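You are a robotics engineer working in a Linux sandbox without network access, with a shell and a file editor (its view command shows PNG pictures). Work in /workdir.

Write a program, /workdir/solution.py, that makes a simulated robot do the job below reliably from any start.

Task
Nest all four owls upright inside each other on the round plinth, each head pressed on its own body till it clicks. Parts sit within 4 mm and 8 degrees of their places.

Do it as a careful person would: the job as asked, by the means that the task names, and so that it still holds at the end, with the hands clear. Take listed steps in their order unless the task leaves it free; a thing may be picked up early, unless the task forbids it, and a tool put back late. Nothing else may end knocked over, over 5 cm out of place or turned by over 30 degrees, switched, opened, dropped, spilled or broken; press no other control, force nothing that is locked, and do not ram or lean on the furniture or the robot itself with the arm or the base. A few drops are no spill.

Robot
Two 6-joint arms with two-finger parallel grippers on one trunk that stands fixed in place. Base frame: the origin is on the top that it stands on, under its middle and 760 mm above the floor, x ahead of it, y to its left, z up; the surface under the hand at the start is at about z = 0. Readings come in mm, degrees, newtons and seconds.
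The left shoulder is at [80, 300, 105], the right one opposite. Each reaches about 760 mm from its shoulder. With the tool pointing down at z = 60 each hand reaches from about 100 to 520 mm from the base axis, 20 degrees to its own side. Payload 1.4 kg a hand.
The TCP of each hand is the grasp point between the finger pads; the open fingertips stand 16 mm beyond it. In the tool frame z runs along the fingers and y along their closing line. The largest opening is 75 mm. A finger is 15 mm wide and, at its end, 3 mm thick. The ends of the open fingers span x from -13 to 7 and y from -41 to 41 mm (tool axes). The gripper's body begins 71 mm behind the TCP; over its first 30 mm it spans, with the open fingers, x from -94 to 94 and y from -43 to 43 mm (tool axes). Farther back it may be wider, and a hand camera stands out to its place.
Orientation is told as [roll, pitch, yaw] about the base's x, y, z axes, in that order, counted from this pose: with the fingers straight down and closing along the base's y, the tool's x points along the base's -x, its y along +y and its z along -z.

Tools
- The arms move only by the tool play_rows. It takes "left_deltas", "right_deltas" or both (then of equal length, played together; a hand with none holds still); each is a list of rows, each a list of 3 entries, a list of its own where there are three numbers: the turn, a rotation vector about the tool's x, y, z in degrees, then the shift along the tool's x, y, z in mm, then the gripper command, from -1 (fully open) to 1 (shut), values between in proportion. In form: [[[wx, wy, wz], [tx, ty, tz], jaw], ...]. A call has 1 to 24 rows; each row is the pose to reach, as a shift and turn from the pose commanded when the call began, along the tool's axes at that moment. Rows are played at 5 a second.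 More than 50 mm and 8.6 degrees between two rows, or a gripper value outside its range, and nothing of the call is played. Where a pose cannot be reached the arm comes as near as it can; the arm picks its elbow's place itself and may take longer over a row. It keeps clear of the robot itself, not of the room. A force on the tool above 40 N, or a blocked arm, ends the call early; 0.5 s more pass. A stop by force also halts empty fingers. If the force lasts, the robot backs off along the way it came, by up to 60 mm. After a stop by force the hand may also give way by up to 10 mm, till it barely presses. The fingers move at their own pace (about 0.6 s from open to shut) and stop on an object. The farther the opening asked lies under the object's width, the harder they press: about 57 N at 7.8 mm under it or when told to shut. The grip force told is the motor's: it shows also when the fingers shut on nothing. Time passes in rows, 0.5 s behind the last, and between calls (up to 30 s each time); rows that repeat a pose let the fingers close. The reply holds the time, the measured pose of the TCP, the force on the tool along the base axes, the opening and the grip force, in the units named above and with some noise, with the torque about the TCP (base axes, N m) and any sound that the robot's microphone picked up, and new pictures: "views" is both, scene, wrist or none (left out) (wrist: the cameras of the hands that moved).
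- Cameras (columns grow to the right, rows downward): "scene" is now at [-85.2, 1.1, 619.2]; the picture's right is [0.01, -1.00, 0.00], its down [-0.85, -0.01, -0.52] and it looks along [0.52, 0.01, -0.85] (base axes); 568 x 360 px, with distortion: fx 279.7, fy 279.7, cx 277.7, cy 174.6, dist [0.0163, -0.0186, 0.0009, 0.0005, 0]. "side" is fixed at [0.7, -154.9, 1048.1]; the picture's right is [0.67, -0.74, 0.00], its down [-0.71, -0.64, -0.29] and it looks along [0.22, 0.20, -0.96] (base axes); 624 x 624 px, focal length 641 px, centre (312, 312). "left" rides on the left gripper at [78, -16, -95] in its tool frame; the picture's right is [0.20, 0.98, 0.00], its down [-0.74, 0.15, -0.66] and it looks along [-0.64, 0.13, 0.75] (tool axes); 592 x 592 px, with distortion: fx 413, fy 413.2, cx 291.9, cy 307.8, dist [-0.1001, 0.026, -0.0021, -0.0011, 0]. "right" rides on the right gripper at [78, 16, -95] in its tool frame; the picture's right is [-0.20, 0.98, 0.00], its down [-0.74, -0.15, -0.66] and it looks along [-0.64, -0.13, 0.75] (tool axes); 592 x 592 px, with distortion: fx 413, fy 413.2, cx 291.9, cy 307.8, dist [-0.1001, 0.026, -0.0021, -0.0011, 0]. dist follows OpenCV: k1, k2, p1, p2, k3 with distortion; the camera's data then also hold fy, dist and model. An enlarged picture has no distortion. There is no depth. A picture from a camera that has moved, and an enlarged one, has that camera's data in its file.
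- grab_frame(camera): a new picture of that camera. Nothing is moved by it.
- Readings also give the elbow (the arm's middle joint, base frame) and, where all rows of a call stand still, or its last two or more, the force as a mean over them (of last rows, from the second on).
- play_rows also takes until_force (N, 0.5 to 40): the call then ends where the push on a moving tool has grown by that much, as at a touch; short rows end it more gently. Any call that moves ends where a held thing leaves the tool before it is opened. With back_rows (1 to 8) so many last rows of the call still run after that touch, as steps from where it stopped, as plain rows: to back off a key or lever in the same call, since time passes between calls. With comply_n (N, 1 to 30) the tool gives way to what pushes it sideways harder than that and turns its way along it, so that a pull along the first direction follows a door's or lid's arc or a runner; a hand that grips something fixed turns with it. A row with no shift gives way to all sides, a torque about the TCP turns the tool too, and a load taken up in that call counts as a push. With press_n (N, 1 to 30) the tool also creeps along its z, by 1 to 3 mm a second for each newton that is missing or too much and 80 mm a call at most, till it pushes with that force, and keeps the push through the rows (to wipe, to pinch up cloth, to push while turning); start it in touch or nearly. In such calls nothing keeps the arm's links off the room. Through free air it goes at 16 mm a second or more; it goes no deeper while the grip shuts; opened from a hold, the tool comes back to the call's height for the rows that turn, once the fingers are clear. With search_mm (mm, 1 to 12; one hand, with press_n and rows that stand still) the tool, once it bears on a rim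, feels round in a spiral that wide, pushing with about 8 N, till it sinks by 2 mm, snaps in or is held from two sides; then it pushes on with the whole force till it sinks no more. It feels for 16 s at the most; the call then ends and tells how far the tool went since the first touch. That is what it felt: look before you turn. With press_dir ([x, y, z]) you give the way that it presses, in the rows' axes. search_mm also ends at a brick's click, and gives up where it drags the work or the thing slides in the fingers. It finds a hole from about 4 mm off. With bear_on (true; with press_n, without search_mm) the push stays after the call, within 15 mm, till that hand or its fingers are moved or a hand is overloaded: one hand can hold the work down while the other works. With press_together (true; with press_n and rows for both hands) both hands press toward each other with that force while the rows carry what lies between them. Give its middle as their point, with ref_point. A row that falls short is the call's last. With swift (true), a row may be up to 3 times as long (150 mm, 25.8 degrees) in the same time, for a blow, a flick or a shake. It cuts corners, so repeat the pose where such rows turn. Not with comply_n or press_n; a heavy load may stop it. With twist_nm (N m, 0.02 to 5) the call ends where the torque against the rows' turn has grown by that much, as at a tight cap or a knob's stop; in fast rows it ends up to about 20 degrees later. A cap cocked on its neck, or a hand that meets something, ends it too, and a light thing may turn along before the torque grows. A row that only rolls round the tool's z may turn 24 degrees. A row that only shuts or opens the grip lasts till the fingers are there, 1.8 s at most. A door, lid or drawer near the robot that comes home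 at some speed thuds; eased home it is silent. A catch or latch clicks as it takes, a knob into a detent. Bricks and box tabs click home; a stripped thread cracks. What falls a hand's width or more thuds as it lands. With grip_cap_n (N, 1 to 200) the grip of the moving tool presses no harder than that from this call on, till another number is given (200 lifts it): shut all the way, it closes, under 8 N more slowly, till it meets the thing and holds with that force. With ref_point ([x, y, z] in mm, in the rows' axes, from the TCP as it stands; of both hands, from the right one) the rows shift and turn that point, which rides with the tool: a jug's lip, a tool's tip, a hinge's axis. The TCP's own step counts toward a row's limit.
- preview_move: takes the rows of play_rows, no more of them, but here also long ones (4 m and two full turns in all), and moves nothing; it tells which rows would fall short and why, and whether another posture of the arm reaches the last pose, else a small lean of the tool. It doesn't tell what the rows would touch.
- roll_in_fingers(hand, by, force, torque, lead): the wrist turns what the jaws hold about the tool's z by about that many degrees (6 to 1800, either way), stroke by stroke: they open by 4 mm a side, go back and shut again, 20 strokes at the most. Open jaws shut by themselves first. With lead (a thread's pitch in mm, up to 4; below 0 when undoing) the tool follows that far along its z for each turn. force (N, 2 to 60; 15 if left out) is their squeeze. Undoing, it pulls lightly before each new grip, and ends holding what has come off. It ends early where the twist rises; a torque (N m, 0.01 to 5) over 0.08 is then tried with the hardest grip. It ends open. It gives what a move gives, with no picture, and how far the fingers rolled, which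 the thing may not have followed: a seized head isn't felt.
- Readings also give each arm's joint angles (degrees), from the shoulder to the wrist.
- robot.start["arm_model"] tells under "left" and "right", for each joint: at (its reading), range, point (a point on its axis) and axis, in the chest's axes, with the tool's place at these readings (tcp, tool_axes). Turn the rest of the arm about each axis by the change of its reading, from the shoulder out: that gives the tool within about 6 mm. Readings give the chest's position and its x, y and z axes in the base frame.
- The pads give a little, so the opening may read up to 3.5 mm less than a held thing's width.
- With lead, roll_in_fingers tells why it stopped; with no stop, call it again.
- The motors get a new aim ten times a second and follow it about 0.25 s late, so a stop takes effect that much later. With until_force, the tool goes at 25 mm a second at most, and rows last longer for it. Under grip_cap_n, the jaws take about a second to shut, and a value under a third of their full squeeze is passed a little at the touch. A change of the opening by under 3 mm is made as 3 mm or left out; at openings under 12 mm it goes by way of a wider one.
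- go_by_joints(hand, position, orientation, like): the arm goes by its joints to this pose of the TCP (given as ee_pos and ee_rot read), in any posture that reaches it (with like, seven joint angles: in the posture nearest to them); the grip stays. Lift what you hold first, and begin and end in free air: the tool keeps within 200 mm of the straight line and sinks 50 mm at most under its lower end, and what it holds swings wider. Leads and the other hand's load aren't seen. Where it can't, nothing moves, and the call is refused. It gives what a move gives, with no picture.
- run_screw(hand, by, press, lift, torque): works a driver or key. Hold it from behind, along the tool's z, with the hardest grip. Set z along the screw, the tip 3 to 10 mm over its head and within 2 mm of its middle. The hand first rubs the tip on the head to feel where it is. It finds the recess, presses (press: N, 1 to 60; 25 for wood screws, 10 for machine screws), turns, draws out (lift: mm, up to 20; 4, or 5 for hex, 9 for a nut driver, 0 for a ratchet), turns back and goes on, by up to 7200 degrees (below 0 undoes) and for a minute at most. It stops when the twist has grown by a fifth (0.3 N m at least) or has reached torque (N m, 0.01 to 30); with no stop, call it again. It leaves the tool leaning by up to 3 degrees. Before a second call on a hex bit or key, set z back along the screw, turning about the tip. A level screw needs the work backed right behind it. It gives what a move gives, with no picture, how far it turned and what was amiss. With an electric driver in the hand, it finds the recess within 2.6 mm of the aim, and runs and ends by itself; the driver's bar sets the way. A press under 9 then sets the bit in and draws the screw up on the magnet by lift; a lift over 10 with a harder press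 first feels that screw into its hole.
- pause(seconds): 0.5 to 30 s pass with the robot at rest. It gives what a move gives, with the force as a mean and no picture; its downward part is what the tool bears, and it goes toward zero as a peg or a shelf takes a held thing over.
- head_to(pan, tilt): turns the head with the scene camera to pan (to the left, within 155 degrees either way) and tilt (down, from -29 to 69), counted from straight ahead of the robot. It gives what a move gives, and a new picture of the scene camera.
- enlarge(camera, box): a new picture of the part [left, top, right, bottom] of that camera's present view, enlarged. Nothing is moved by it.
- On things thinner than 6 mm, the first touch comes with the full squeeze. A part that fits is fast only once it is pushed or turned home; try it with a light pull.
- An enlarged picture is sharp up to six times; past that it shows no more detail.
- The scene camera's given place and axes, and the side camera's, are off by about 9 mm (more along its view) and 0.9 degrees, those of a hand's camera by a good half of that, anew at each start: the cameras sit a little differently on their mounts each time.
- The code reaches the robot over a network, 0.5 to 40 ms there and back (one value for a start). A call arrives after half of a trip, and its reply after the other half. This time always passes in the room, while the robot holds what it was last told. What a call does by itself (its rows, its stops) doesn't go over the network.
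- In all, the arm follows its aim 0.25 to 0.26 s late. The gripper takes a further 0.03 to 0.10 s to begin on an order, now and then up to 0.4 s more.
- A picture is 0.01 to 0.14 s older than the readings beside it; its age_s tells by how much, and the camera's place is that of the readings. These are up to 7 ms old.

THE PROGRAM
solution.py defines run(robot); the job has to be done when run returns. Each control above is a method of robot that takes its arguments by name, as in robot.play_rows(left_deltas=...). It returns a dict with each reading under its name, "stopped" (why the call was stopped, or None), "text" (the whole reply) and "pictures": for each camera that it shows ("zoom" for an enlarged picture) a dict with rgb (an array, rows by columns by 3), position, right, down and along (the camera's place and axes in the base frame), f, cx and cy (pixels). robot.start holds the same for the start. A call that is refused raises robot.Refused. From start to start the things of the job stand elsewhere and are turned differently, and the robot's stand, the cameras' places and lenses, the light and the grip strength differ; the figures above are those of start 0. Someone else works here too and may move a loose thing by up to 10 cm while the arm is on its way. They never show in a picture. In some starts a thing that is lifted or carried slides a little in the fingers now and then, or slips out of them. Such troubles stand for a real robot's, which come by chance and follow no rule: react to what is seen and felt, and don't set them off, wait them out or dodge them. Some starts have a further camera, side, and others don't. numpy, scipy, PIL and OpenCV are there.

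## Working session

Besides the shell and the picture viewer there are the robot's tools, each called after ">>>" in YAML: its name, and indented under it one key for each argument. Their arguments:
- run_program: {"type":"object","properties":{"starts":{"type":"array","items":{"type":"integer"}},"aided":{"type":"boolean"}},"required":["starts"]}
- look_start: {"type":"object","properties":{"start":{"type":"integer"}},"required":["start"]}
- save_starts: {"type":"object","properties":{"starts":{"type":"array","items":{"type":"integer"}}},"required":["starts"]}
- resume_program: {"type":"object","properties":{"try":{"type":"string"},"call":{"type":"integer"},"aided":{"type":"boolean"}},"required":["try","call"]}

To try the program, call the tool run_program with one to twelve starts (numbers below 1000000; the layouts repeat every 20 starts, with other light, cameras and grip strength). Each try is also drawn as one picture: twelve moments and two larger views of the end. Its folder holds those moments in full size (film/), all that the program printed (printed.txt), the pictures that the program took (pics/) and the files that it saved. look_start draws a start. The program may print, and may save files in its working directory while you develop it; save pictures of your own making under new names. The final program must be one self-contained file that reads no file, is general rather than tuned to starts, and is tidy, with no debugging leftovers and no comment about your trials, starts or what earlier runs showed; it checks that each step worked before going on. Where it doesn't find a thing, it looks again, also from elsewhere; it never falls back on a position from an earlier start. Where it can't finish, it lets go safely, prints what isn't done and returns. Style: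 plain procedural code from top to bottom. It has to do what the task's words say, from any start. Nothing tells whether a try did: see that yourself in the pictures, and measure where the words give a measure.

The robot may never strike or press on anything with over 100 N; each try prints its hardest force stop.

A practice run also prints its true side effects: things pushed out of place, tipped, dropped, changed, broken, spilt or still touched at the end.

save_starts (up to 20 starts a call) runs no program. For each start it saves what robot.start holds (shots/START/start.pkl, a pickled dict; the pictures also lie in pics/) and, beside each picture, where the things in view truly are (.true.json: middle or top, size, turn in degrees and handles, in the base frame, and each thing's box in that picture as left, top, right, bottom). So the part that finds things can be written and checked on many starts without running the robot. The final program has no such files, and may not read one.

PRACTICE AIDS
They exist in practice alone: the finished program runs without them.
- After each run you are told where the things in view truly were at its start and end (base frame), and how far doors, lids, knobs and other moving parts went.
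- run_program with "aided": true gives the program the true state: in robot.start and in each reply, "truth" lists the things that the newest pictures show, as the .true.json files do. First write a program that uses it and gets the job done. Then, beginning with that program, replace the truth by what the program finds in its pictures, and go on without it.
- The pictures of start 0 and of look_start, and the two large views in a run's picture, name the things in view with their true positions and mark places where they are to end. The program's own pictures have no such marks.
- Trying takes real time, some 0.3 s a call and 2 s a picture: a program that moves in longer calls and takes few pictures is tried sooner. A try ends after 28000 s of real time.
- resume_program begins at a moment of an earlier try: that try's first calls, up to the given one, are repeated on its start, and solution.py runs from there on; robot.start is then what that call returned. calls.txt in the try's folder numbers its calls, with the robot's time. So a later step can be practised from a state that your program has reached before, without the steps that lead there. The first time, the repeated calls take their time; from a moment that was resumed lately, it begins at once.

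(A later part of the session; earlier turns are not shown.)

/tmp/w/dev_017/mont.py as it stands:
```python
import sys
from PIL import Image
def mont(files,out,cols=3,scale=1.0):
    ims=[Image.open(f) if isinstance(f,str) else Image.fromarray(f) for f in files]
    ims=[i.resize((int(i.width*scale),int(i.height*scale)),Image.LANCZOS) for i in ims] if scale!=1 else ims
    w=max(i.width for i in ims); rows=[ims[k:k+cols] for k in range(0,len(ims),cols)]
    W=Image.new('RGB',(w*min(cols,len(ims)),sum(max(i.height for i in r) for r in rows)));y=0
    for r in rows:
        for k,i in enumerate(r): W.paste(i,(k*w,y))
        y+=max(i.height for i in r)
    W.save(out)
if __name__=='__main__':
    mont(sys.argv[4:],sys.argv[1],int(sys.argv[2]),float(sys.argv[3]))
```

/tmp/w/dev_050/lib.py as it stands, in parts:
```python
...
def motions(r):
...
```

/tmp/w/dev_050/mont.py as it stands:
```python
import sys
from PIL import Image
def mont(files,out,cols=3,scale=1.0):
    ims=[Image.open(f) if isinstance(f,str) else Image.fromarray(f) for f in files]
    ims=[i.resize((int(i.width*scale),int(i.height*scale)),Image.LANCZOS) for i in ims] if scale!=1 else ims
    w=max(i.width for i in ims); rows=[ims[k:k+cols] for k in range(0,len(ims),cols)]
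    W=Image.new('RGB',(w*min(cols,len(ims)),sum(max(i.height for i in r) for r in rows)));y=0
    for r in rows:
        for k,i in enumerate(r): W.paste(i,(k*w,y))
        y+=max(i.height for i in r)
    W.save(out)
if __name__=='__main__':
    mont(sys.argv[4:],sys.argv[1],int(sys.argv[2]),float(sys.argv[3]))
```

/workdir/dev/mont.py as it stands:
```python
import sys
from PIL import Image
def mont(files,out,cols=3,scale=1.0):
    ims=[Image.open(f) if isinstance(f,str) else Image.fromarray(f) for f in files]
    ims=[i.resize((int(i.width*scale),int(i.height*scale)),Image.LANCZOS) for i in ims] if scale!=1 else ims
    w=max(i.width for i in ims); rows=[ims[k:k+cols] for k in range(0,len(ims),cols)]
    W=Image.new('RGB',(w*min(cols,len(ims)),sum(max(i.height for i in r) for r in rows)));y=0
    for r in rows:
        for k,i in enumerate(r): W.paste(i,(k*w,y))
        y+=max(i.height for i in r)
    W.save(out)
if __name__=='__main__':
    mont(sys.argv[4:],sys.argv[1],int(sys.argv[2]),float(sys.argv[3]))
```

```bash
cd /workdir/runs; echo == 2128; grep -v "lead\|spot" 050_start2128/trace.txt | sed -n '/===== large head/,$p' | grep -B34 "does not go in" | cut -c1-150; echo == 2149; grep -v "lead\|spot" 050_start2149/trace.txt | sed -n '/===== small head/,/===== medium head/p' | sed -n '8,40p' | cut -c1-170; echo == 2022; grep -A4 "TROUBLE" 050_start2022/trace.txt | cut -c1-220 | tail -4; echo; grep -A3 "^303 TROUBLE" 050_start1536/trace.txt | cut -c1-150
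```

```text
== 2128
542 held [1.1 -0.3 5.8] [-0.44 -0.05 -0.89] open 56.60
548    nest foot 126.9 off [-20.8 -5.6] tilt 3.1 m 0.81 0.75 base [253.8 -79.6 42.1] [-0.04 -0.02]
550    nest foot 117.6 off [-4.4 3.3] tilt 12.7 m 0.80 0.86 base [253.3 -79.9 43.9] [-0.04 -0.02]
560 steer to 93 by [4.4 -3.3 -24.6]
561    nest foot 92.9 off [-2.0 -4.9] tilt 7.2 m 0.85 0.76 base [251.7 -79.3 42.6] [-0.03 -0.02]
570 steer to 93 by [2.0 4.9 0.1]
571    nest foot 91.8 off [0.26 -0.40] tilt 8.2 m 0.84 0.77 base [251.1 -79.0 42.8] [-0.03 -0.02]
581 steer to 70 by [-0.3 0.4 -21.8]
582    nest foot 74.7 off [0.91 0.76] tilt 9.6 m 0.88 0.89 base [250.2 -77.7 41.5] [0.01 -0.02]
592 steer to 70 by [-0.9 -0.8 -4.7]
593    nest foot 70.3 off [-0.6 1.6] tilt 7.5 m 0.88 0.85 base [250.6 -78.6 41.8] [-0.04 -0.02]
601 steer to 70 by [0.6 -1.6 -0.3]
602    nest foot 71.1 off [0.60 -0.38] tilt 10.6 m 0.90 0.83 base [249.7 -78.5 41.5] [-0.03 -0.02]
604    nest foot 101.9 off [-3.3 2.9] tilt 12.7 m 0.85 0.77 base [250.8 -77.5 43.4] [-0.03 -0.03]
606    nest foot 117.2 off [-6.6 3.6] tilt 12.6 m 0.84 0.84 base [253.3 -79.1 43.4] [-0.03 -0.02]
614 steer to 93 by [6.6 -3.6 -24.2]
615    nest foot 93.6 off [0.76 -0.47] tilt 8.5 m 0.86 0.83 base [251.9 -78.7 42.6] [-0.04 -0.02]
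625 steer to 93 by [-0.76 0.47 -0.62]
626    nest foot 93.7 off [-0.20 -0.43] tilt 9.2 m 0.83 0.82 base [251.1 -78.3 42.5] [-0.04 -0.02]
636 steer to 70 by [0.2 0.4 -23.7]
637    nest foot 72.3 off [-0.52 0.35] tilt 10.9 m 0.86 0.82 base [250.5 -78.7 41.6] [-0.03 -0.02]
639    nest foot 105.2 off [-2.1 2.4] tilt 16.2 m 0.85 0.77 base [250.9 -78.2 43.8] [-0.03 -0.03]
641    nest foot 121.3 off [-6.9 2.0] tilt 13.3 m 0.88 0.87 base [253.4 -79.1 43.0] [-0.04 -0.02]
651 steer to 93 by [6.9 -2.0 -28.3]
652    nest foot 93.8 off [-0.5 -2.1] tilt 7.9 m 0.85 0.88 base [251.6 -79.1 41.7] [-0.04 -0.02]
662 steer to 93 by [0.5 2.1 -0.8]
663    nest foot 92.2 off [-1.6 -1.3] tilt 8.6 m 0.87 0.86 base [251.7 -79.2 41.4] [-0.04 -0.02]
673 steer to 93 by [1.6 1.3 0.8]
674    nest foot 92.2 off [-0.5 -1.5] tilt 10.0 m 0.90 0.88 base [251.2 -78.3 42.0] [-0.04 -0.02]
684 steer to 93 by [0.5 1.5 0.8]
685    nest foot 93.2 off [-0.59 -0.12] tilt 12.4 m 0.87 0.82 base [250.9 -78.3 42.6] [-0.04 -0.02]
695 steer to 70 by [0.6 0.1 -23.2]
696    nest foot 71.3 off [0.10 -0.69] tilt 12.6 m 0.79 0.88 base [249.6 -78.4 41.4] [-0.04 -0.02]
698    nest foot 101.9 off [-3.2 -0.1] tilt 14.4 m 0.87 0.84 base [250.4 -77.5 43.2] [-0.04 -0.03]
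698 TROUBLE the large head does not go in
== 2149
303 pinch miss [0.69 -0.35 0.23]
306    follow small head [214.8 191.1 118.0] [-0.03 0.01 1.00] m 0.93
306 held [-0.1 0.2 9.9] [-0.15 0.01 -0.99] open 34.80
312    nest foot 99.8 off [-8.6 28.5] tilt 2.5 m 0.88 0.95 base [300.7 -48.1 41.6] [-0.03 0.03]
314    nest foot 87.9 off [1.3 -0.4] tilt 2.3 m 0.90 0.95 base [300.6 -49.0 43.2] [-0.04 0.04]
316    nest foot 80.6 off [0.9 -2.2] tilt 3.8 m 0.91 0.96 base [300.3 -47.4 41.8] [-0.03 0.03]
318 steer to 70 by [-2.1 2.3 -10.5]
319    nest foot 70.5 off [-1.4 0.7] tilt 2.1 m 0.92 0.95 base [300.6 -47.8 41.3] [-0.03 0.03]
320 steer to 64 by [0.2 -0.6 -6.4]
321    nest foot 64.4 off [-0.03 -0.93] tilt 1.8 m 0.95 0.94 base [299.1 -46.9 40.7] [-0.03 0.03]
328 steer to 64 by [-1.1 1.0 -0.3]
329    nest foot 64.2 off [-1.1 0.5] tilt 1.4 m 0.94 0.92 base [299.1 -46.9 41.1] [-0.03 0.03]
332 steer to 53.88 by [-0.0 -0.4 -10.2]
333    nest foot 52.9 off [-0.49 -0.09] tilt 0.5 m 0.86 0.88 base [298.3 -46.7 41.1] [-0.03 0.03]
342    seat foot 13.5 off [-0.72 -0.31] tilt 0.3 m 0.97 0.85 base [293.8 -48.1 4.8] [0.05 0.01]
342    inspect seated 0 foot 55.3 off [-4.4 -3.2] tilt 0.0 m 0.78 0.97 base [294.5 -48.0 33.2] [0.05 0.02]
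342    loose seated 0 foot 55.3 off [-4.4 -3.2] tilt 0.0 m 0.78 0.97 base [294.5 -48.0 33.2] [0.05 0.02]
344 grip right cost 4.6 + 0.8 lean 4 q [45.0 24.0 86.0 69.0 90.0 15.0] [47.0 22.0 88.0 65.0 90.0 2.0]  [293.1 -48.4 66.2] [-0.00 -0.00 1.00]
347    again small head [293.3 -50.5 67.9] [-0.27 -0.03 0.96] m 0.73
351    follow small head [297.3 -48.3 62.4] [-0.37 -0.04 0.93] m 0.76
354    follow small head [300.8 -48.2 61.7] [-0.34 -0.03 0.94] m 0.58
355 pinch miss [0.72 -0.27 -0.59]
356 TROUBLE the fingers did not close on the small head
370    seat foot 13.4 off [0.39 -0.81] tilt 0.1 m 0.95 0.91 base [294.9 -48.9 4.8] [0.05 0.01]
370    inspect seated 1 foot 50.8 off [-1.1 1.5] tilt 0.0 m 0.85 0.95 base [296.7 -49.2 33.2] [0.05 0.02]
373    base large body [298.9 -49.5 33.6] [0.05 0.01 1.00] m 0.95
375    base large body [299.7 -49.2 33.5] [0.05 0.02 1.00] m 0.94
377 tip miss [0.11 -0.12 -1.00]
379 press 5 [-0.1, -1.3, 7.7] slip [0.1 -0.4 -1.2] 
380 press 8 [1.4, -0.1, 9.2] slip [-0.1 -0.4 -1.6] 
381 TEXT ['heard: snap']
381 press 11 [-0.3, -0.3, 12.3] slip [0.9 -1.4 -3.1] CLICK
382 press 14 [-1.7, -1.1, 13.9] slip [0.8 -1.2 -3.5] CLICK
== 2022
102 TEXT ["right hand out of reach, approached as far as the arm can: row 5 (row 5: the arm can't take that pose from this posture; short by 15.0 mm and 5.0 degrees)"]
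110    spot far 1.00 paper 0 medium body [206.1 25.4 22.9] [-0.07 -0.00 -1.00] m 0.68
110    lead -0.15
111    spot far 0.99 paper 0 medium body [215.0 -292.8 27.3] [0.01 -0.01 1.00] m 0.89

303 TROUBLE the baby is not where it was
313    spot far 0.98 paper 0 baby [355.6 3.0 26.7] [0.96 0.27 -0.03] m 0.96
313    lead 0.96
313   thing baby [363.0 3.0 17.0] tilt 92 m 0.96
```

```bash
cd /workdir; R=runs/050_start2128; grep -v "lead\|spot" $R/trace.txt | sed -n '/===== large head/,$p' | grep -B9 "^542 held" | cut -c1-190; python - <<'EOF'
import sys; sys.path.insert(0,'/workdir/dev')
from lib import *
for m in motions('050_start2128'):
    if 548<m.n<566 or 571<m.n<578: print(m.n,m.hand,m.rows,'aim',m.a1.round(1),'lag',(m.a1-m.q1).round(1),m.rep[m.hand+'_wrist_force'],np.round(m.rep[m.hand+'_ee_pos']))
EOF
python dev/mont.py /tmp/w/m.png 4 0.62 $R/v{542,550,571,602}.jpg
```

```text
500 TROUBLE the left arm stopped: stopped in row 4 (left hand): the held thing left the tool; the commanded pose is now the measured one
513   thing large head [212.0 204.0 32.0] tilt 3 m 0.87
513   thing plinth [253.0 -74.0 9.0] tilt 0 m 0.00
515 grip right cost 0.7 + 0.3 lean 26 q [73.0 48.0 57.0 52.0 88.0 -2.0] [50.0 -9.0 122.0 42.0 92.0 5.0]  [253.2 -73.8 87.0] [-0.00 0.00 1.00]
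519    again large head [207.6 208.5 40.2] [-0.03 -0.03 1.00] m 0.90
523    follow large head [203.6 207.1 40.2] [-0.02 -0.03 1.00] m 0.92
529    follow large head [205.0 205.1 40.5] [-0.02 -0.03 1.00] m 0.93
539 pinch miss [0.9 -0.8 -1.4]
542    follow large head [191.3 203.3 171.2] [-0.07 -0.08 0.99] m 0.92
542 held [1.1 -0.3 5.8] [-0.44 -0.05 -0.89] open 56.60
549 right 2 aim [ 50.6 -26.3 124.3  40.4  89.9 -10.4] lag [-0.6 -0.2 -0.1 -0.5  0.5 -0.8] [0.5, 0.8, 0.2] [239. -86. 156.]
551 right 4 aim [ 51.  -20.5 124.4  41.6  91.3  -9.9] lag [-0.1  0.6 -0.4  0.2  1.1 -0.1] [-0.2, -0.9, -0.3] [242. -88. 130.]
552 right 1 aim [ 51.1 -21.7 124.7  40.3  91.1  -9.8] lag [-0.1 -0.4 -0.  -0.8  0.8 -0.1] [0.7, 1.2, 0.7] [242. -87. 132.]
553 right 1 aim [ 51.1 -21.5 124.7  40.5  91.3  -9.7] lag [-0.2  0.  -0.1 -0.5  0.8 -0.2] [0.8, -0.6, 0.1] [242. -86. 132.]
554 right 1 aim [ 51.3 -21.5 124.7  40.3  91.7  -9.6] lag [-0.1  0.  -0.  -0.7  1.2 -0.1] [1.1, -0.1, 0.6] [242. -86. 132.]
555 right 1 aim [ 51.3 -21.5 124.8  40.1  91.8  -9.5] lag [ 0.  -0.  -0.  -0.8  1.3 -0.1] [0.2, 0.3, 0.1] [242. -86. 132.]
556 right 1 aim [ 51.3 -21.5 124.8  40.   91.9  -9.5] lag [-0.1  0.  -0.  -0.8  1.  -0.4] [0.8, -0.1, -0.7] [243. -86. 132.]
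557 right 1 aim [ 51.4 -21.5 124.8  39.8  92.3  -9.3] lag [-0.4  0.1 -0.1 -0.8  0.6 -0.5] [1.0, -0.1, 0.2] [243. -86. 133.]
558 right 1 aim [ 51.6 -21.6 124.8  39.8  93.1  -9. ] lag [-0.1  0.1 -0.  -0.9  1.1 -0.2] [0.1, -0.2, -1.3] [244. -87. 133.]
559 right 1 aim [ 51.7 -21.6 124.8  39.7  92.3  -8.9] lag [-0.5 -0.   0.  -0.7  0.5 -0.5] [0.1, -1.6, -1.0] [242. -84. 134.]
560 right 2 aim [ 52.  -20.8 124.8  41.3  93.7  -8.6] lag [-0.2  0.6 -0.  -0.3  1.  -0.2] [0.5, -1.0, 0.1] [242. -90. 130.]
562 right 1 aim [ 52.1 -21.1 124.8  40.1  92.   -8.5] lag [-0.3  0.1 -0.  -1.   0.5 -0.2] [0.7, -1.2, -0.9] [239. -85. 130.]
563 right 1 aim [ 52.2 -21.2 124.9  39.9  92.9  -8.3] lag [-0.3  0.1 -0.  -1.2  0.8 -0.5] [0.8, 1.2, -0.5] [240. -86. 130.]
564 right 1 aim [ 52.4 -21.2 124.9  39.8  93.4  -8.1] lag [-0.3 -0.   0.  -1.   0.7 -0.3] [0.6, 0.2, 0.8] [241. -85. 131.]
565 right 1 aim [ 52.6 -21.2 124.9  39.7  93.8  -7.9] lag [-0.1 -0.   0.  -1.2  1.1 -0.1] [1.4, 0.1, -0.1] [241. -85. 131.]
572 right 4 aim [ 54.  -15.4 125.   39.8  95.3  -6.7] lag [-0.2  1.7 -0.3  0.5 -0.2 -0.1] [-1.7, -1.4, 2.4] [244. -81. 113.]
573 right 1 aim [ 54.1 -15.6 125.2  39.9  95.9  -6.6] lag [-0.4  1.1  0.3  0.5 -0.1 -0.3] [-0.8, -0.5, 1.9] [245. -80. 113.]
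574 right 1 aim [ 54.3 -15.1 125.   40.4  96.4  -6.5] lag [-0.2  1.4  0.1  1.   0.  -0. ] [0.3, -1.5, 2.5] [246. -80. 113.]
575 right 1 aim [ 54.4 -15.  124.9  40.6  96.   -6.5] lag [ 0.   1.3  0.4  0.8 -0.3  0. ] [-0.2, -1.1, 4.2] [246. -80. 113.]
576 right 1 aim [ 54.4 -14.6 124.7  41.   95.7  -6.5] lag [-0.2  1.3  0.4  1.1 -0.6 -0.2] [0.3, -1.1, 3.2] [245. -79. 112.]
577 right 1 aim [ 54.5 -14.2 124.4  41.4  96.1  -6.4] lag [-0.3  1.2  0.6  1.  -0.5 -0. ] [0.1, -0.6, 2.5] [245. -79. 112.]
```

View /tmp/w/m.png

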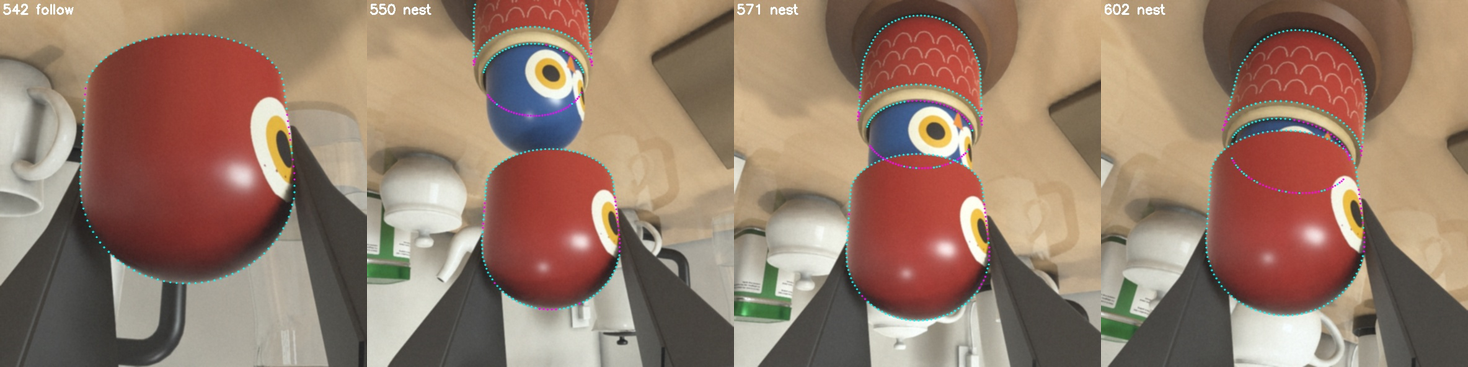

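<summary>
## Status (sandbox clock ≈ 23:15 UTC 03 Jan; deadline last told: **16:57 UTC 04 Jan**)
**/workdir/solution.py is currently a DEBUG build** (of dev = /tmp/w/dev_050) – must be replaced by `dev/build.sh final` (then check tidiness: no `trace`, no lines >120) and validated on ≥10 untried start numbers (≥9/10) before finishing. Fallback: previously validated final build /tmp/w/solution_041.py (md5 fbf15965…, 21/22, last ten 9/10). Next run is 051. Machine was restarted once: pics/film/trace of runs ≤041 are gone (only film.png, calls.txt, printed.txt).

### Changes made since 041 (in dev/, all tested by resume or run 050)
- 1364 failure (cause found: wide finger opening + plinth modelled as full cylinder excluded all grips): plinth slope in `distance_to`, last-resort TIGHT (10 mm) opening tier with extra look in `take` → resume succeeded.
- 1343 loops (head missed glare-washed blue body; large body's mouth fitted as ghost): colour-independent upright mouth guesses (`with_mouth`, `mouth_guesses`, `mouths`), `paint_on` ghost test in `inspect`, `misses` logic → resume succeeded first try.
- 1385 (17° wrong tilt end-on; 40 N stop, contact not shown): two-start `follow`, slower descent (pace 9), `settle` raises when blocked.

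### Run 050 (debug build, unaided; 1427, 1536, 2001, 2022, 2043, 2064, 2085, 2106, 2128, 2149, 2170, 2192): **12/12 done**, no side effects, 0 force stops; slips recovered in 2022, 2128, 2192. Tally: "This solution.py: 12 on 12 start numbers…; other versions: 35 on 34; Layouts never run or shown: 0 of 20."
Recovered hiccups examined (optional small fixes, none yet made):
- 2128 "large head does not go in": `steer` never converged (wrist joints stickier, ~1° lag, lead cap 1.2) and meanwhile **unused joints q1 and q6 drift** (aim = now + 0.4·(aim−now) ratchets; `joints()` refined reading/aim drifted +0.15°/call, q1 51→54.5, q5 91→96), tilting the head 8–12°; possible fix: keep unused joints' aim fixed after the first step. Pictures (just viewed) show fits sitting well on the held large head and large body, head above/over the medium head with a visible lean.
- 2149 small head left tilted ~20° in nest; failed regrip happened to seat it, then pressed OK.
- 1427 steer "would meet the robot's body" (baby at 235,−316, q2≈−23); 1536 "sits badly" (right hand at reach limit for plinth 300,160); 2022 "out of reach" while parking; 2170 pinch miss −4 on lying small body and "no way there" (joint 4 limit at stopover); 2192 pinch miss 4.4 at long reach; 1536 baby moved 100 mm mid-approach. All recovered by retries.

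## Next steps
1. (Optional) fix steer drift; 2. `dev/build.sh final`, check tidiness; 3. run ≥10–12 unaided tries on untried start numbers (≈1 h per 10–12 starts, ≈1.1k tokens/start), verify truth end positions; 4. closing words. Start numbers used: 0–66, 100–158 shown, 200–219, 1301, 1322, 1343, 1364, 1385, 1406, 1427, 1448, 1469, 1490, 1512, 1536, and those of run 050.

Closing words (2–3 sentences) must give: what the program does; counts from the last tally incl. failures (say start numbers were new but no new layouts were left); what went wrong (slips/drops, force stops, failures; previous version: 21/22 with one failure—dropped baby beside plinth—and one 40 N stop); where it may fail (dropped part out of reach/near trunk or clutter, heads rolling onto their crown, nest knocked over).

```bash
cd /workdir; ls dev; wc -l dev/*.py; cat dev/build.sh; cat dev/p2_arm.py
```

```text
a1.py
b1.py
b2.py
b3.py
base0.py
build.sh
chaos.py
colstat.py
data.py
dry.py
e1.py
e2.py
e3.py
e4.py
e5.py
e6.py
ik0.py
j1.py
j2.py
j3.py
j4.py
j5.py
kin.py
ld.py
lib.py
mo.py
mont.py
p1_see.py
p2_arm.py
p3_look.py
p4_plan.py
p5_job.py
p9_debug.py
scat.py
t1.py
t2.py
t3.py
t4.py
t5.py
t6.py
t7.py
v0.py
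v1.py
v2.py
ws.py
x_body.py
    82 dev/a1.py
    15 dev/b1.py
    40 dev/b2.py
    18 dev/b3.py
    49 dev/base0.py
    30 dev/chaos.py
    18 dev/colstat.py
    10 dev/data.py
    15 dev/dry.py
    22 dev/e1.py
    30 dev/e2.py
    39 dev/e3.py
    43 dev/e4.py
    86 dev/e5.py
    55 dev/e6.py
    27 dev/ik0.py
    24 dev/j1.py
    18 dev/j2.py
    15 dev/j3.py
    16 dev/j4.py
    16 dev/j5.py
    24 dev/kin.py
     8 dev/ld.py
    40 dev/lib.py
     4 dev/mo.py
    13 dev/mont.py
   518 dev/p1_see.py
   206 dev/p2_arm.py
   237 dev/p3_look.py
   313 dev/p4_plan.py
   657 dev/p5_job.py
    55 dev/p9_debug.py
    19 dev/scat.py
    19 dev/t1.py
    15 dev/t2.py
     6 dev/t3.py
     9 dev/t4.py
    13 dev/t5.py
    65 dev/t6.py
    19 dev/t7.py
   174 dev/v0.py
   257 dev/v1.py
   268 dev/v2.py
    28 dev/ws.py
    23 dev/x_body.py
  3658 total
#!/bin/bash
cd /workdir/dev
if [ "$1" = final ]; then cat p1_see.py p2_arm.py p3_look.py p4_plan.py p5_job.py | grep -v '#D$' > ../solution.py
else cat p1_see.py p2_arm.py p3_look.py p4_plan.py p5_job.py p9_debug.py $1 > ../solution.py; fi
python -c "import ast;ast.parse(open('/workdir/solution.py').read())"
# ---------------------------------------------------------------- the arms

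SIDE = {'left': 1.0, 'right': -1.0}
POINTING_DOWN = np.diag([-1.0, 1.0, -1.0])
ARM_BASE = np.array([60.0, -300.0, 105.0])
UPPER_ARM, FOREARM, FOREARM_BEND = 264.0, 252.2, np.radians(13.76)
LOWEST = np.array([-120, -88, 2, -88, 2, -118])
HIGHEST = np.array([150, 118, 175, 88, 178, 118])
STICKS = np.array([0.2, 0.55, 0.45, 0.28, 0.22, 0.28])      # degrees of lead at which a joint begins to move
STIFFNESS = np.array([80, 80, 80, 10, 10, 10]) * 1000.0     # N mm per radian


def mirror_of(hand):
    """The left arm is the mirror image of the right one."""
    return np.array([1.0, -SIDE[hand], 1.0])


def heading_of(radians):
    return np.stack([np.cos(radians), np.sin(radians), 0 * radians], -1)


def joint_angles(hand, position, axes):
    """The six joint angles for a pose of the tool, or for many; NaN where the arm is too short."""
    x, z = axes[..., 0] * mirror_of(hand), axes[..., 2] * mirror_of(hand)
    wrist = position * mirror_of(hand) - 44.0 * x - 166.3 * z - ARM_BASE
    q1 = np.arctan2(wrist[..., 1], wrist[..., 0])
    out, normal = heading_of(q1), heading_of(q1 + np.pi / 2)
    link = unit(square_to(z, normal))
    far, high = dot(wrist - 74.0 * link, out) - 20.0, dot(wrist - 74.0 * link, UP)
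    cosine = (far ** 2 + high ** 2 - UPPER_ARM ** 2 - FOREARM ** 2) / (2 * UPPER_ARM * FOREARM)
    bend = np.arccos(np.where(np.abs(cosine) <= 1, cosine, np.nan))
    q2 = np.arctan2(far, high) - np.arctan2(FOREARM * np.sin(bend), UPPER_ARM + FOREARM * np.cos(bend))
    q3 = bend + FOREARM_BEND
    q4 = np.pi - np.arctan2(dot(link, out), -link[..., 2]) - q2 - q3
    q5 = np.pi / 2 - np.arcsin(np.clip(dot(z, normal), -1, 1))
    back = np.cross(normal, link)
    return np.degrees(np.stack([q1, q2, q3, q4, q5, np.arctan2(dot(x, np.cross(z, back)), dot(x, back))], -1))


def tool_pose(hand, angles):
    q1, q2, q3, q4, q5, q6 = np.radians(angles)
    link = turn([0, 0, q1]) @ turn([0, q2 + q3 + q4 - np.pi, 0])
    axes = link @ turn([np.pi / 2 - q5, 0, 0]) @ turn([0, 0, -q6]) @ POINTING_DOWN
    fore = q2 + q3 - FOREARM_BEND
    wrist = turn([0, 0, q1]) @ [20 + UPPER_ARM * np.sin(q2) + FOREARM * np.sin(fore), 0,
                                UPPER_ARM * np.cos(q2) + FOREARM * np.cos(fore)]
    position = ARM_BASE + wrist - 74.0 * link[:, 2] + axes @ [44.0, 0, 166.3]
    return position * mirror_of(hand), axes * np.outer(mirror_of(hand), mirror_of(hand))


def leeway(angles):
    """Degrees left to the nearest joint limit."""
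    return np.nan_to_num(np.minimum(angles - LOWEST, HIGHEST - angles).min(-1), nan=-999)


def reach_for(hand, position, axes):
    angles = joint_angles(hand, position, axes)
    if leeway(angles) < 0:
        raise Trouble('a pose is out of reach')
    return angles


def jacobian(hand, angles, point):
    """How a point that rides with the tool moves, in mm for a degree of each joint."""
    def place(at):
        position, axes = tool_pose(hand, at)
        return position + axes @ point
    return np.array([place(angles + step) - place(angles - step) for step in np.eye(6) * 0.5]).T


def pose(cell, hand):
    axes = Rotation.from_euler('xyz', cell.read[hand + '_ee_rot'], degrees=True).as_matrix() @ POINTING_DOWN
    return np.array(cell.read[hand + '_ee_pos'], float), axes


def joints(cell, hand):
    """The joint angles as read, refined by the tool's pose, which is told more finely."""
    told = np.delete(np.array(cell.read[hand + '_joint angles'], float), 2)
    fine = joint_angles(hand, *pose(cell, hand))
    return fine if np.abs(fine - told).max() < 1 else told


def opening(cell, hand):
    return cell.read[hand + '_opening']


def blocked(cell, hand):
    return length(cell.read[hand + '_wrist_force']) > 11


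def rows_for(cell, hand, path):
    position, axes = tool_pose(hand, cell.aim[hand])
    jaw = float(np.clip(1 - cell.width[hand] / 37.5, -1, 1))
    return [[np.degrees(turn_of(axes.T @ turned)).tolist(), (axes.T @ (place - position)).tolist(), jaw]
            for place, turned in (tool_pose(hand, angles) for angles in path)]


def play(cell, hand, path, **options):
    """Play joint angles as rows. cell.aim keeps the angles last commanded."""
    for first in range(0, len(path), 24):
        piece = path[first:first + 24]
        cell.read = cell.robot.play_rows(**{hand + '_deltas': rows_for(cell, hand, piece)}, **options)
        cell.aim[hand] = piece[-1]
        cell.clicked |= any(sound in str(cell.read.get('heard')) for sound in ('snap', 'click'))
        if cell.read['stopped'] or 'out of reach' in cell.read['text']:
            cell.aim[hand] = joints(cell, hand)
            raise Trouble('the %s arm stopped: %s' % (hand, cell.read['stopped'] or 'out of reach'))


def can_pass(cell, hand, path):
    """Whether the arm can pass through these angles without meeting the robot."""
    some = path[::-1][::len(path) // 24 + 1][::-1]
    reply = cell.robot.preview_move(**{hand + '_deltas': rows_for(cell, hand, some)})
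    trace('preview', reply['text'][:110]) if 'every row is in reach' not in reply['text'].lower() else None  #D
    return 'every row is in reach' in reply['text'].lower()


def row_count(start, end, pace):
    turned = np.degrees(np.linalg.norm(turn_of(start[1].T @ end[1])))
    return int(max(1, np.ceil(np.linalg.norm(end[0] - start[0]) / pace), np.ceil(turned / 8)))


def joint_path(hand, first, last, pace=40):
    count = row_count(tool_pose(hand, first), tool_pose(hand, last), pace)
    while True:
        path = [first + (last - first) * k / count for k in range(count + 1)]
        poses = [tool_pose(hand, angles) for angles in path]
        if all(row_count(a, b, pace) == 1 for a, b in zip(poses, poses[1:])):
            return path[1:]
        count += 1


def go_joints(cell, hand, angles, pace=40):
    play(cell, hand, joint_path(hand, cell.aim[hand], angles, pace))


def go_straight(cell, hand, position, axes, pace=9):
    start = tool_pose(hand, cell.aim[hand])
    count, spin = row_count(start, (position, axes), pace), turn_of(start[1].T @ axes)
    play(cell, hand, [reach_for(hand, start[0] + (position - start[0]) * k / count, start[1] @ turn(spin * k / count))
                      for k in range(1, count + 1)])


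def set_fingers(cell, hand, width, **options):
    cell.width[hand] = width
    play(cell, hand, [cell.aim[hand]], **options)


def ease(cell, hand):
    """Stop pushing: aim at where the arm is."""
    now = joints(cell, hand)
    go_joints(cell, hand, now + np.clip(cell.aim[hand] - now, -STICKS, STICKS) / 2)


def settle(cell, hand, position, axes, within):
    """Go to a pose, then lead each joint by what its friction holds back."""
    go_straight(cell, hand, position, axes)
    goal = cell.aim[hand]
    for _ in range(3):
        miss = goal - joints(cell, hand)
        if length(position - pose(cell, hand)[0]) < within:
            break
        if np.abs(miss).max() > 4 or blocked(cell, hand):
            raise Trouble('something is in the way of the %s hand' % hand)
        go_joints(cell, hand, np.clip(cell.aim[hand] + miss, goal - 1.5, goal + 1.5))


def steer(cell, hand, point, target, within, tries=10):
    """Bring a point of the tool onto a target with the shoulder and two wrist joints; the others stay stuck."""
    used = [1, 3, 4]
    lead, before = np.array([0.55, 0.33, 0.28]), None
    for _ in range(tries):
        position, axes = pose(cell, hand)
        miss, now = target - position - axes @ point, joints(cell, hand)
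        levers = jacobian(hand, now, point)[:, used]
        if np.linalg.norm(miss[:2]) < within and abs(miss[2]) < 1.8:
            break
        if abs(miss[2]) < 1.8:
            wanted = np.append(0, np.linalg.solve(levers[:2, 1:], miss[:2]))
        else:
            wanted = np.linalg.solve(levers, miss)
        way = np.sign(wanted) * (np.abs(wanted) * np.linalg.norm(levers, axis=0) > 0.7 * within)
        if not way.any() or np.abs(wanted).max() > 15:
            break
        if before is not None:
            stuck = (way != 0) & (way == before[0]) & (np.abs(wanted) > 0.6 * np.abs(before[1]))
            lead = np.where(stuck, np.minimum(lead + 0.12, 1.2), np.where(way * before[0] < 0, 0.8 * lead, lead))
        aim = now + 0.4 * np.clip(cell.aim[hand] - now, -0.7, 0.7)
        aim[used] = np.where(way != 0, now[used] + wanted + way * lead, aim[used])
        go_joints(cell, hand, aim, pace=8)
        before = way, wanted
        if blocked(cell, hand):
            trace('BLOCKED', cell.read[hand + '_wrist_force'])  #D
            ease(cell, hand)
            break
    position, axes = pose(cell, hand)
    return target - position - axes @ point


def lower_by_shoulder(cell, hand, point, depth):
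    """Lower a point of the tool by one joint alone, so that the friction of the others cannot throw it aside."""
    now = joints(cell, hand)
    now[1] += depth / -jacobian(hand, now, point)[2, 1] + np.sign(depth) * STICKS[1]
    go_joints(cell, hand, now, pace=6)
```

```bash
cd /workdir; cat dev/p5_job.py | head -420
```

```text
# ---------------------------------------------------------------- taking and putting down

GRIP_FORCE, PRESS_FORCE = 30, 32
PARKED = np.array([-30.0, -25, 80, 70, 90, 0])


def route(hand, first, last, pace):
    """A path by the joints, with no part of the hand sagging on the way below where it starts or ends."""
    def lowest(at):
        position, axes = tool_pose(hand, at)
        return position[2] + np.array([(PALM @ axes[2]).min(), FINGERTIP @ axes[2]])

    least = np.minimum(np.minimum(lowest(first), lowest(last)), 140)
    direct = joint_path(hand, first, last, pace - 3)
    stages = [first] + [raised(hand, at, max(0, *(least - lowest(at)))) for at in direct]
    return [at for a, b in zip(stages, stages[1:]) for at in joint_path(hand, a, b, pace)]


def travel(cell, hand, angles, pace=40):
    """Go there directly or, where the hand would meet the robot, with the arm unfolded on the way."""
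    first, last = (np.array([at[0], 0, 80, 75, 90, at[5]]) for at in (cell.aim[hand], angles))
    for stops in ([], [last], [first], [first, last]):
        stops = [cell.aim[hand], *stops, angles]
        path = [at for a, b in zip(stops, stops[1:]) for at in route(hand, a, b, pace)]
        if can_pass(cell, hand, path):
            play(cell, hand, path)
            if length(pose(cell, hand)[0] - tool_pose(hand, angles)[0]) > 16:
                raise Trouble('something is in the way of the %s hand' % hand)
            return
    raise Trouble('the %s hand has no way there' % hand)


def lift(cell, hand, height):
    """Take the hand up to a height, by the first way that is free."""
    now, (position, axes) = cell.aim[hand], tool_pose(hand, cell.aim[hand])
    rise = height - position[2]
    goals = [joint_angles(hand, position + rise * (UP + share * outward(hand, position)), axes) for share in (0, 0.5)]
    for goal in goals + [raised(hand, now, rise)]:
        if rise > 5 and leeway(goal) > 1 and can_pass(cell, hand, joint_path(hand, now, goal)):
            return go_joints(cell, hand, goal, pace=25)


def park(cell, hand):
    """Take the hand up and back to where it hides nothing. This also renews what the arm was last told."""
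    if hand in cell.parked:
        return
    lift(cell, hand, 110)
    if cell.aim[hand][0] < 15:
        lift(cell, hand, 270)
    travel(cell, hand, PARKED)
    position, axes = tool_pose(hand, PARKED)
    orientation = Rotation.from_matrix(axes @ POINTING_DOWN).as_euler('xyz', degrees=True)
    cell.read = cell.robot.go_by_joints(hand=hand, position=position.tolist(), orientation=orientation.tolist(),
                                        like=np.insert(PARKED, 2, 0).tolist())
    cell.parked.add(hand)


def use(cell, hand):
    for other in SIDE:
        if other != hand:
            park(cell, other)
    cell.parked.discard(hand)


def find_again(cell, hand, thing):
    """The thing as the hand's camera sees it, wherever in its view it has got to."""
    view = look(cell, hand, [thing.centre], 0.6 * thing.part.height + 45)
    seen = likeliest(view, search(view, thing, 35, 30))
    if in_sight(view, project(view, surface_of(seen))).mean() < 0.9:      # part of an outline tells no tilt
        kept = fit(view, posed(thing.part, seen.centre, thing.axis), (8, 5, 5, 3, 3, 2, 2, 1.2, 1), freedom=3)
        seen = kept if kept.match > seen.match - 0.25 else seen
    if merit(seen) < 0.7:
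        seen = max(seen, recognise(view, thing.part, thing.centre, 35), key=merit)
    trace_seen(view, 'again', seen)  #D
    if seen.match < 0.6:
        view = clear_of_nest(cell, look(cell, hand))
        others = [recognise(view, thing.part, point, 30) for point in patches(view, thing.part.colour)]
        seen = max([seen] + others, key=merit)
        trace_seen(view, 'again wide', seen)  #D
    shift = length(seen.centre - thing.centre)
    as_expected = shift < 25 and angle(seen.axis, thing.axis) < 15      # then half of it may be hidden
    if seen.match < (0.35 if as_expected else 0.5) or shift > 140:
        raise Trouble('the %s is not where it was' % thing.part.name)
    return seen


def follow(cell, hand, thing):
    """The thing once more, from close by. A dome that is seen end on doesn't tell its tilt."""
    view = look(cell, hand, [thing.centre], 0.6 * thing.part.height + 18)
    end_on = thing.part.kind != 'body' and angle(thing.axis, view.position - thing.centre) < 25
    found = [fit(view, start, freedom=3 if end_on else 5) for start in (thing, fit(view, thing, (8, 5, 5, 3, 2), 3))]
    if best_of(found).match < (0.45 if end_on else 0.7):
        found += [locate(view, thing, 15, spread) for spread in (0, 30)]
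    seen = max(found, key=lambda other: other.match - min(angle(other.axis, thing.axis) / 150, 0.15))
    trace_seen(view, 'follow', seen)  #D
    if seen.match < 0.35:
        raise Trouble('the %s is not where it was' % thing.part.name)
    return seen


def holds(cell, hand, part):
    """Whether the fingers, told to shut, stand at the part's width."""
    return abs(opening(cell, hand) - 2 * part.radius + 1.5) < 5


def approach(cell, thing):
    """Bring the open hand over the thing. Returns the grip and the thing as that hand sees it."""
    grip = choose_grip(cell, thing)
    for _ in range(6):
        hand = grip.hand
        use(cell, hand)
        cell.width[hand] = open_width(thing.part, grip.gap)
        tool = tool_for(thing, grip.held, grip.closing)
        cell.tried.append((hand, tool[1]))
        travel(cell, hand, hover(cell, hand, tool))
        seen = find_again(cell, hand, thing)
        cell.tried.pop()
        shift, tilt = seen.centre - thing.centre, angle(seen.axis, thing.axis)
        if length(shift) < 42:
            correct_head(cell, shift)
        thing = seen
        if (tilt > 20 or grip_effort(cell, hand, thing, grip.held, grip.closing[None], grip.gap)[0] > grip.effort + 8
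                or not can_come_down(cell, hand, tool_for(thing, grip.held, grip.closing), grip.margin / 2)):
            grip = choose_grip(cell, thing)
        elif length(shift) < 25:
            return grip, thing
    raise Trouble('the %s keeps showing elsewhere' % thing.part.name)


def take(cell, thing):
    """Pick the thing up. Returns the grip, with the part as it truly sits in the fingers."""
    grip, thing = approach(cell, thing)
    hand, part, pinch = grip.hand, thing.part, pinch_of(grip.held)
    tool = tool_for(thing, grip.held, grip.closing)
    cell.tried.append((hand, tool[1]))
    travel(cell, hand, above(hand, tool, 42), pace=20)
    for heights in [(30, 7)] if grip.gap == WIDE else [(30, 18), (7,)]:
        before, thing = thing, follow(cell, hand, thing)
        if length(thing.centre - before.centre) > 18:
            raise Trouble('the %s has moved' % part.name)
        tool = tool_for(thing, grip.held, grip.closing)
        for height in heights:
            settle(cell, hand, *tool_pose(hand, above(hand, tool, height)), within=3)
    thing = follow(cell, hand, thing)
    target = thing.centre + thing.axis * dot(pinch - grip.held.centre, grip.held.axis)
    if length(target - tool[0] - tool[1] @ pinch) > 12:
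        raise Trouble('the %s has moved' % part.name)
    miss = steer(cell, hand, pinch, target, 0.8)
    trace('pinch miss', miss)  #D
    if length(miss) > 4:
        raise Trouble('the fingers do not get round the ' + part.name)
    held = relative(thing, *pose(cell, hand))
    cell.holding = SimpleNamespace(hand=hand, part=part, taken_at=joints(cell, hand))
    set_fingers(cell, hand, 0, grip_cap_n=GRIP_FORCE)
    if not holds(cell, hand, part):
        raise Trouble('the fingers did not close on the ' + part.name)
    tool = pose(cell, hand)
    play(cell, hand, [angles for low, high in ((0, 20), (20, 45), (45, carrying_level(cell)))
                      for angles in joint_path(hand, above(hand, tool, low), above(hand, tool, high), 20)])
    grip.held = relative(follow(cell, hand, moved(held, *pose(cell, hand))), *pose(cell, hand))
    trace('held', grip.held.centre, grip.held.axis, 'open', opening(cell, hand))  #D
    if not holds(cell, hand, part) or abs(grip.held.centre[1]) > 9:
        raise Trouble('the %s did not come along' % part.name)
    return grip


def carrying_level(cell):
    """How high a part has to be to pass over the nest and the other parts."""
    return max(top_of(cell) + 28, 88)


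def let_down(cell, hand, angles, flatten=False):
    """Put the held part on the table, which is thought to bear it at these angles, and let go.

    To flatten is to press it down in a loose grip first: a head that is let go at a slant rolls onto its crown.
    """
    tool = tool_pose(hand, angles)
    travel(cell, hand, above(hand, tool, carrying_level(cell)), pace=30)
    go_joints(cell, hand, above(hand, tool, 45), pace=18)
    for height in (30, 18, *range(13, -26, -5)):
        go_joints(cell, hand, above(hand, tool, height))
        if pose(cell, hand)[0][2] - tool_pose(hand, cell.aim[hand])[0][2] > 8 or blocked(cell, hand):
            break
    trace('down at', pose(cell, hand)[0] - tool[0], cell.read[hand + '_wrist_force'])  #D
    if pose(cell, hand)[0][2] > tool[0][2] + 25:
        raise Trouble('something is in the way of the %s hand' % hand)
    if flatten:
        set_fingers(cell, hand, 0, grip_cap_n=3)
        play(cell, hand, [above(hand, tool, height - 6)] * 3)
    let_go(cell, hand, 9)
    tool = pose(cell, hand)
    for height in (20, 50):
        go_joints(cell, hand, above(hand, tool, height), pace=15)


def let_go(cell, hand, gap):
    ease(cell, hand)
    set_fingers(cell, hand, min(75, max(opening(cell, hand), 2 * cell.holding.part.radius) + gap))
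    cell.holding = None


def stop_over(cell, grip):
    """Put the part down the way that makes its next grip possible."""
    position, axes = grip.stopover
    put = moved(grip.held, position, axes)
    let_down(cell, grip.hand, reach_for(grip.hand, position - surface_of(put)[:, 2].min() * UP, axes),
             put.part.kind == 'head' and 70 < angle(put.axis, UP) < 110)


# ---------------------------------------------------------------- nesting

def bodies_round(cell, part, base):
    """The nested bodies that take a part in, each where it was last seen to stand in its play."""
    bodies = [nested(body, base) for body in cell.in_nest if body.kind == 'body' and body.radius > part.radius]
    return [posed(body.part, body.centre + cell.play.get(body.part.name, 0), body.axis) for body in bodies]


def find_base(cell, view, base, slack, newest=None):
    """The plinth, or the large body past the newest part that stands out of it."""
    newest = newest or (cell.in_nest or [PLINTH])[-1]

    def refit(guess):
        points = surface_of(nested(newest, guess))
        points = points[(points - point_of(guess, guess.part.height - 5)) @ guess.axis > 0]
        return fit(behind(view, points) if newest.kind in ('head', 'baby') else view, guess)

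    if newest is LARGE_HEAD:
        owl = fit(view, nested(LARGE_OWL, base))
        if owl.match < 0.75:
            owl = best_of([owl, search(view, nested(LARGE_OWL, base), slack + 8)])
        if owl.match > 0.65 and angle(owl.axis, UP) < 14:
            return nested(base.part, owl)
    seen = refit(base)
    if seen.match < (0.75 if slack > 10 else 0.6):
        seen = best_of([seen, refit(search(view, base, slack + 8))])
    if seen.match < (0.8 if slack > 10 else 0.6):
        tilted = [posed(seen.part, seen.centre, seen.axis + 0.1 * spoke) for spoke in spokes_of(seen.axis)[::16]]
        seen = best_of([seen] + [refit(guess) for guess in tilted])
    if seen.match < np.interp(slack, [9, 25, 70], [0.35, 0.5, 0.65]) or angle(seen.axis, UP) > 15:
        trace_seen(view, 'lost base', seen)  #D
        raise NestLost('the %s is not where it was' % base.part.name)
    return seen


def still_held(view, carried):
    """The carried part in a picture. The farther it would have slid in the fingers, the better its fit has to be."""
    def credit(seen):
        return seen.match - min(length(seen.centre - carried.centre) / 40 + angle(seen.axis, carried.axis) / 80, 0.3)

    found = [fit(view, carried, (1,), freedom=0), fit(view, carried, (1.5, 1.2, 1), freedom=3), fit(view, carried)]
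    return max(found + ([locate(view, carried, 10, 30)] if best_of(found).match < 0.6 else []), key=credit)


def sight_nest(cell, hand, held, base, slack):
    """One picture of the carried part and the nest: the part in the tool's axes, and the nest."""
    carried = moved(held, *pose(cell, hand))
    view = look(cell, hand, [carried.centre, base.centre], slack + (52 if base.part is PLINTH else 42))
    base = find_base(cell, behind(view, surface_of(carried)), base, slack)
    view.bodies = bodies_round(cell, held.part, base)
    seen = still_held(view, carried)
    if seen.match < 0.35 or not holds(cell, hand, held.part):
        trace_seen(view, 'lost part', seen)  #D
        raise Trouble('the %s is no longer in the fingers' % held.part.name)
    trace_nest(view, seen, base)  #D
    return relative(seen, *pose(cell, hand)), base


def way_to(cell, hand, point, base, level, offset):
    """From a point of the tool to the nest's axis at a level. The nest stands upright, which corrects the readings."""
    position, axes = pose(cell, hand)
    here = position + axes @ point
    return here, swing(base.axis, UP) @ (point_of(base, level - base.part.seat) + offset - here)


def host_offset(cell, part):
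    """How far the body that takes the part stands off the large body's axis."""
    bodies = [body for body in cell.in_nest if body.kind == 'body']
    host = next((body for body in bodies if body.colour == part.colour), bodies[-1] if bodies else PLINTH)
    return cell.play.get(host.name, np.zeros(3))


def come_over_nest(cell, hand, held, closing):
    """Carry the part to where the nest shows past it. Returns the first sight of both."""
    base = nested(PLINTH if held.part in OUTERMOST else LARGE_BODY, cell.plinth)
    position, axes = nesting_pose(cell, held, closing)
    safe, foot = carrying_level(cell), point_of(moved(held, *pose(cell, hand)), 0)
    go_joints(cell, hand, raised(hand, cell.aim[hand], max(0, safe - foot[2])))
    height = safe - release_level(held)
    for back in (40 if base.part is PLINTH else 25, 65, 0):
        over = position + back * unit(square_to(axes[:, 0], UP)), axes
        if leeway(joint_angles(hand, *over)) < 1 or not can_pass(cell, hand, [above(hand, over, height)]):
            continue
        travel(cell, hand, above(hand, over, height), pace=30)
        for slack in (30, 70):
            try:
                held, base = sight_nest(cell, hand, held, base, slack)
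            except NestLost:
                continue
            correct_head(cell, nested(PLINTH, base).centre - cell.plinth.centre)
            return held, base
    raise NestLost('the plinth is not where it was')


def put_in(cell, grip):
    """Lower the held part into its place under the eye of the hand's camera, and let go."""
    hand, part = grip.hand, grip.held.part
    efforts = nesting_effort(cell, hand, grip.held)
    closing = next((HEADINGS[k] for k in np.argsort(efforts)[:8] if efforts[k] < np.inf
                    and can_come_down(cell, hand, nesting_pose(cell, grip.held, HEADINGS[k]), grip.margin / 2)), None)
    if closing is None:
        raise Trouble('the %s sits badly in the fingers' % part.name)
    offset, top = host_offset(cell, part), top_of(cell)
    held, base = come_over_nest(cell, hand, grip.held, closing)
    for _ in range(3):
        for height in (26, 14, 14, 14):
            if angle(held.axis, grip.held.axis) > 25:
                raise Trouble('the %s has turned in the fingers' % part.name)
            here, way = way_to(cell, hand, point_of(held, 0), base, release_level(held), offset)
            goal = reach_for(hand, *tool_for(at_foot(part, here + way, base.axis), held, closing))
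            go_joints(cell, hand, raised(hand, goal, top + height - release_level(held)), pace=15)
            before = held, base
            held, base = sight_nest(cell, hand, held, base, 9)
            if max(angle(before[0].axis, held.axis), angle(before[1].axis, base.axis)) < 2:
                break
        held, base, done = lower_in(cell, hand, held, base, offset)
        if done:
            let_go(cell, hand, 5 if part.radius < 20 else 9)      # fingers opened wider could wedge in the large body
            go_joints(cell, hand, raised(hand, joints(cell, hand), 45), pace=12)
            return
        go_joints(cell, hand, raised(hand, joints(cell, hand), 35), pace=10)
        held, base = sight_nest(cell, hand, held, base, 9)
    raise Trouble('the %s does not go in' % part.name)


def lower_in(cell, hand, held, base, offset):
    """Go down in stages, centring the foot before each. Returns the last sight and whether the part is down."""
    part, last = held.part, release_level(held)
    rim = base.part.seat + base.part.height
    levels = [level for level in (top_of(cell) - 4, rim + 9) if level > rim + 8 and part.kind == 'head'] + [rim + 3]
    levels += [last + 8] * int(last + 8 < rim - 4)
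    for level in levels + [last]:
        for _ in range(1 if level == last else 4):
            here, way = way_to(cell, hand, point_of(held, 0), base, level, offset)
            steer(cell, hand, point_of(held, 0), here + way, 0.5, 4 if level == last else 10)
            trace('steer to', level, 'by', way)  #D
            held, base = sight_nest(cell, hand, held, base, 4)
            way = way_to(cell, hand, point_of(held, 0), base, level, offset)[1]
            if np.linalg.norm(way[:2]) < (0.8 if part.kind == 'head' or part.radius > 20 else 1.5):
                break
        tilt = angle(moved(held, *pose(cell, hand)).axis, base.axis)
        if np.linalg.norm(way[:2]) > 3.5 or way[2] < -5 or tilt > 7 + 0.25 * (level - last):
            return held, base, False
    return held, base, True


def facing_pose(hand, point, spot):
    """The most upright pose, as joint angles, that has a spot given in the tool's axes at a point."""
    poses = []
    for lean in range(11, 45, 3):
        for roll in (0, -40, 40, -80, 80):
            closing = turn(UP * np.radians(roll)) @ np.cross(UP, outward(hand, point))
            axes = tool_for(posed(PLINTH, point, UP), held_as(PLINTH, lean, 0), closing)[1]
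            angles = joint_angles(hand, point - axes @ spot, axes)
            if leeway(angles) > 6 and own_room(hand, (point - axes @ spot, axes)) > 20:
                poses.append((lean + abs(roll) / 4, angles))
    if not poses:
        raise Trouble('the nest is out of reach')
    return min(poses, key=lambda pair: pair[0])[1]


def nest_view(cell, hand, part, slack):
    """Go to where the hand's camera looks into the nest, which may hold this part by now, and return its view."""
    use(cell, hand)
    level = max(top_of(cell), part.seat + part.height)
    distance = level + 15
    spot = np.array([45 - 0.35 * distance, 0, distance])
    travel(cell, hand, facing_pose(hand, point_of(cell.plinth, 50), spot), pace=25)
    return look(cell, hand, [point_of(cell.plinth, 5), point_of(cell.plinth, level)], slack + 37)


def face_nest(cell, hand, part, slack):
    """A view into the nest, and what the part is to stand in."""
    view = nest_view(cell, hand, part, slack)
    if part is LARGE_BODY:
        body = search(view, nested(part, cell.plinth), slack, 30)
        base = find_base(cell, behind(view, surface_of(body)) if body.match > 0.4 else view, cell.plinth, slack)
    else:
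        base = find_base(cell, view, nested(LARGE_BODY, cell.plinth), slack, part)
    if abs(point_of(base, -base.part.seat)[2]) > 25:
        raise NestLost('the %s is not at the height of the plinth' % base.part.name)
    correct_head(cell, nested(PLINTH, base).centre - cell.plinth.centre)
    return view, base


def inspect(cell, hand, part):
    """Look into the nest. Returns what bears the part, the part as it shows there, and whether it is in its place."""
    try:
        view, base = face_nest(cell, hand, part, 25)
    except NestLost:
        face_nest(cell, hand, part, 70)
        view, base = face_nest(cell, hand, part, 25)
    if part is LARGE_BODY:
        seen = search(view, nested(part, base), 25, 30)
    else:
        cell.askew = off_seat(cell, view, base, cell.in_nest + [part])
        if cell.askew and cell.reseats < 4:
            raise Trouble('the large body stands askew')
        view = behind(view, surface_of(base)) if part is LARGE_HEAD else view
        view.bodies = bodies_round(cell, part, base)
        seen = fit(view, nested(part, base), (4, 3, 3, 2, 2, 1.2, 1), 3 if part.kind == 'head' else 2)
        if part.kind == 'head':
            tilted = fit(view, seen)
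            seen = tilted if tilted.match > seen.match + 0.1 else seen
        elif part.kind == 'baby' and seen.match < 0.7:
            leaning = locate(view, nested(part, base), 20, 30)
            seen = leaning if leaning.match > seen.match + 0.2 else seen
    seated = in_place(seen, base)
    trace_nest(view, seen, base, 'inspect seated %d' % seated)  #D
    if not seated and part is not LARGE_BODY:
        loose = locate(view, nested(part, base), 35, 90)      # in shape, the large body passes for a nearer small one
```

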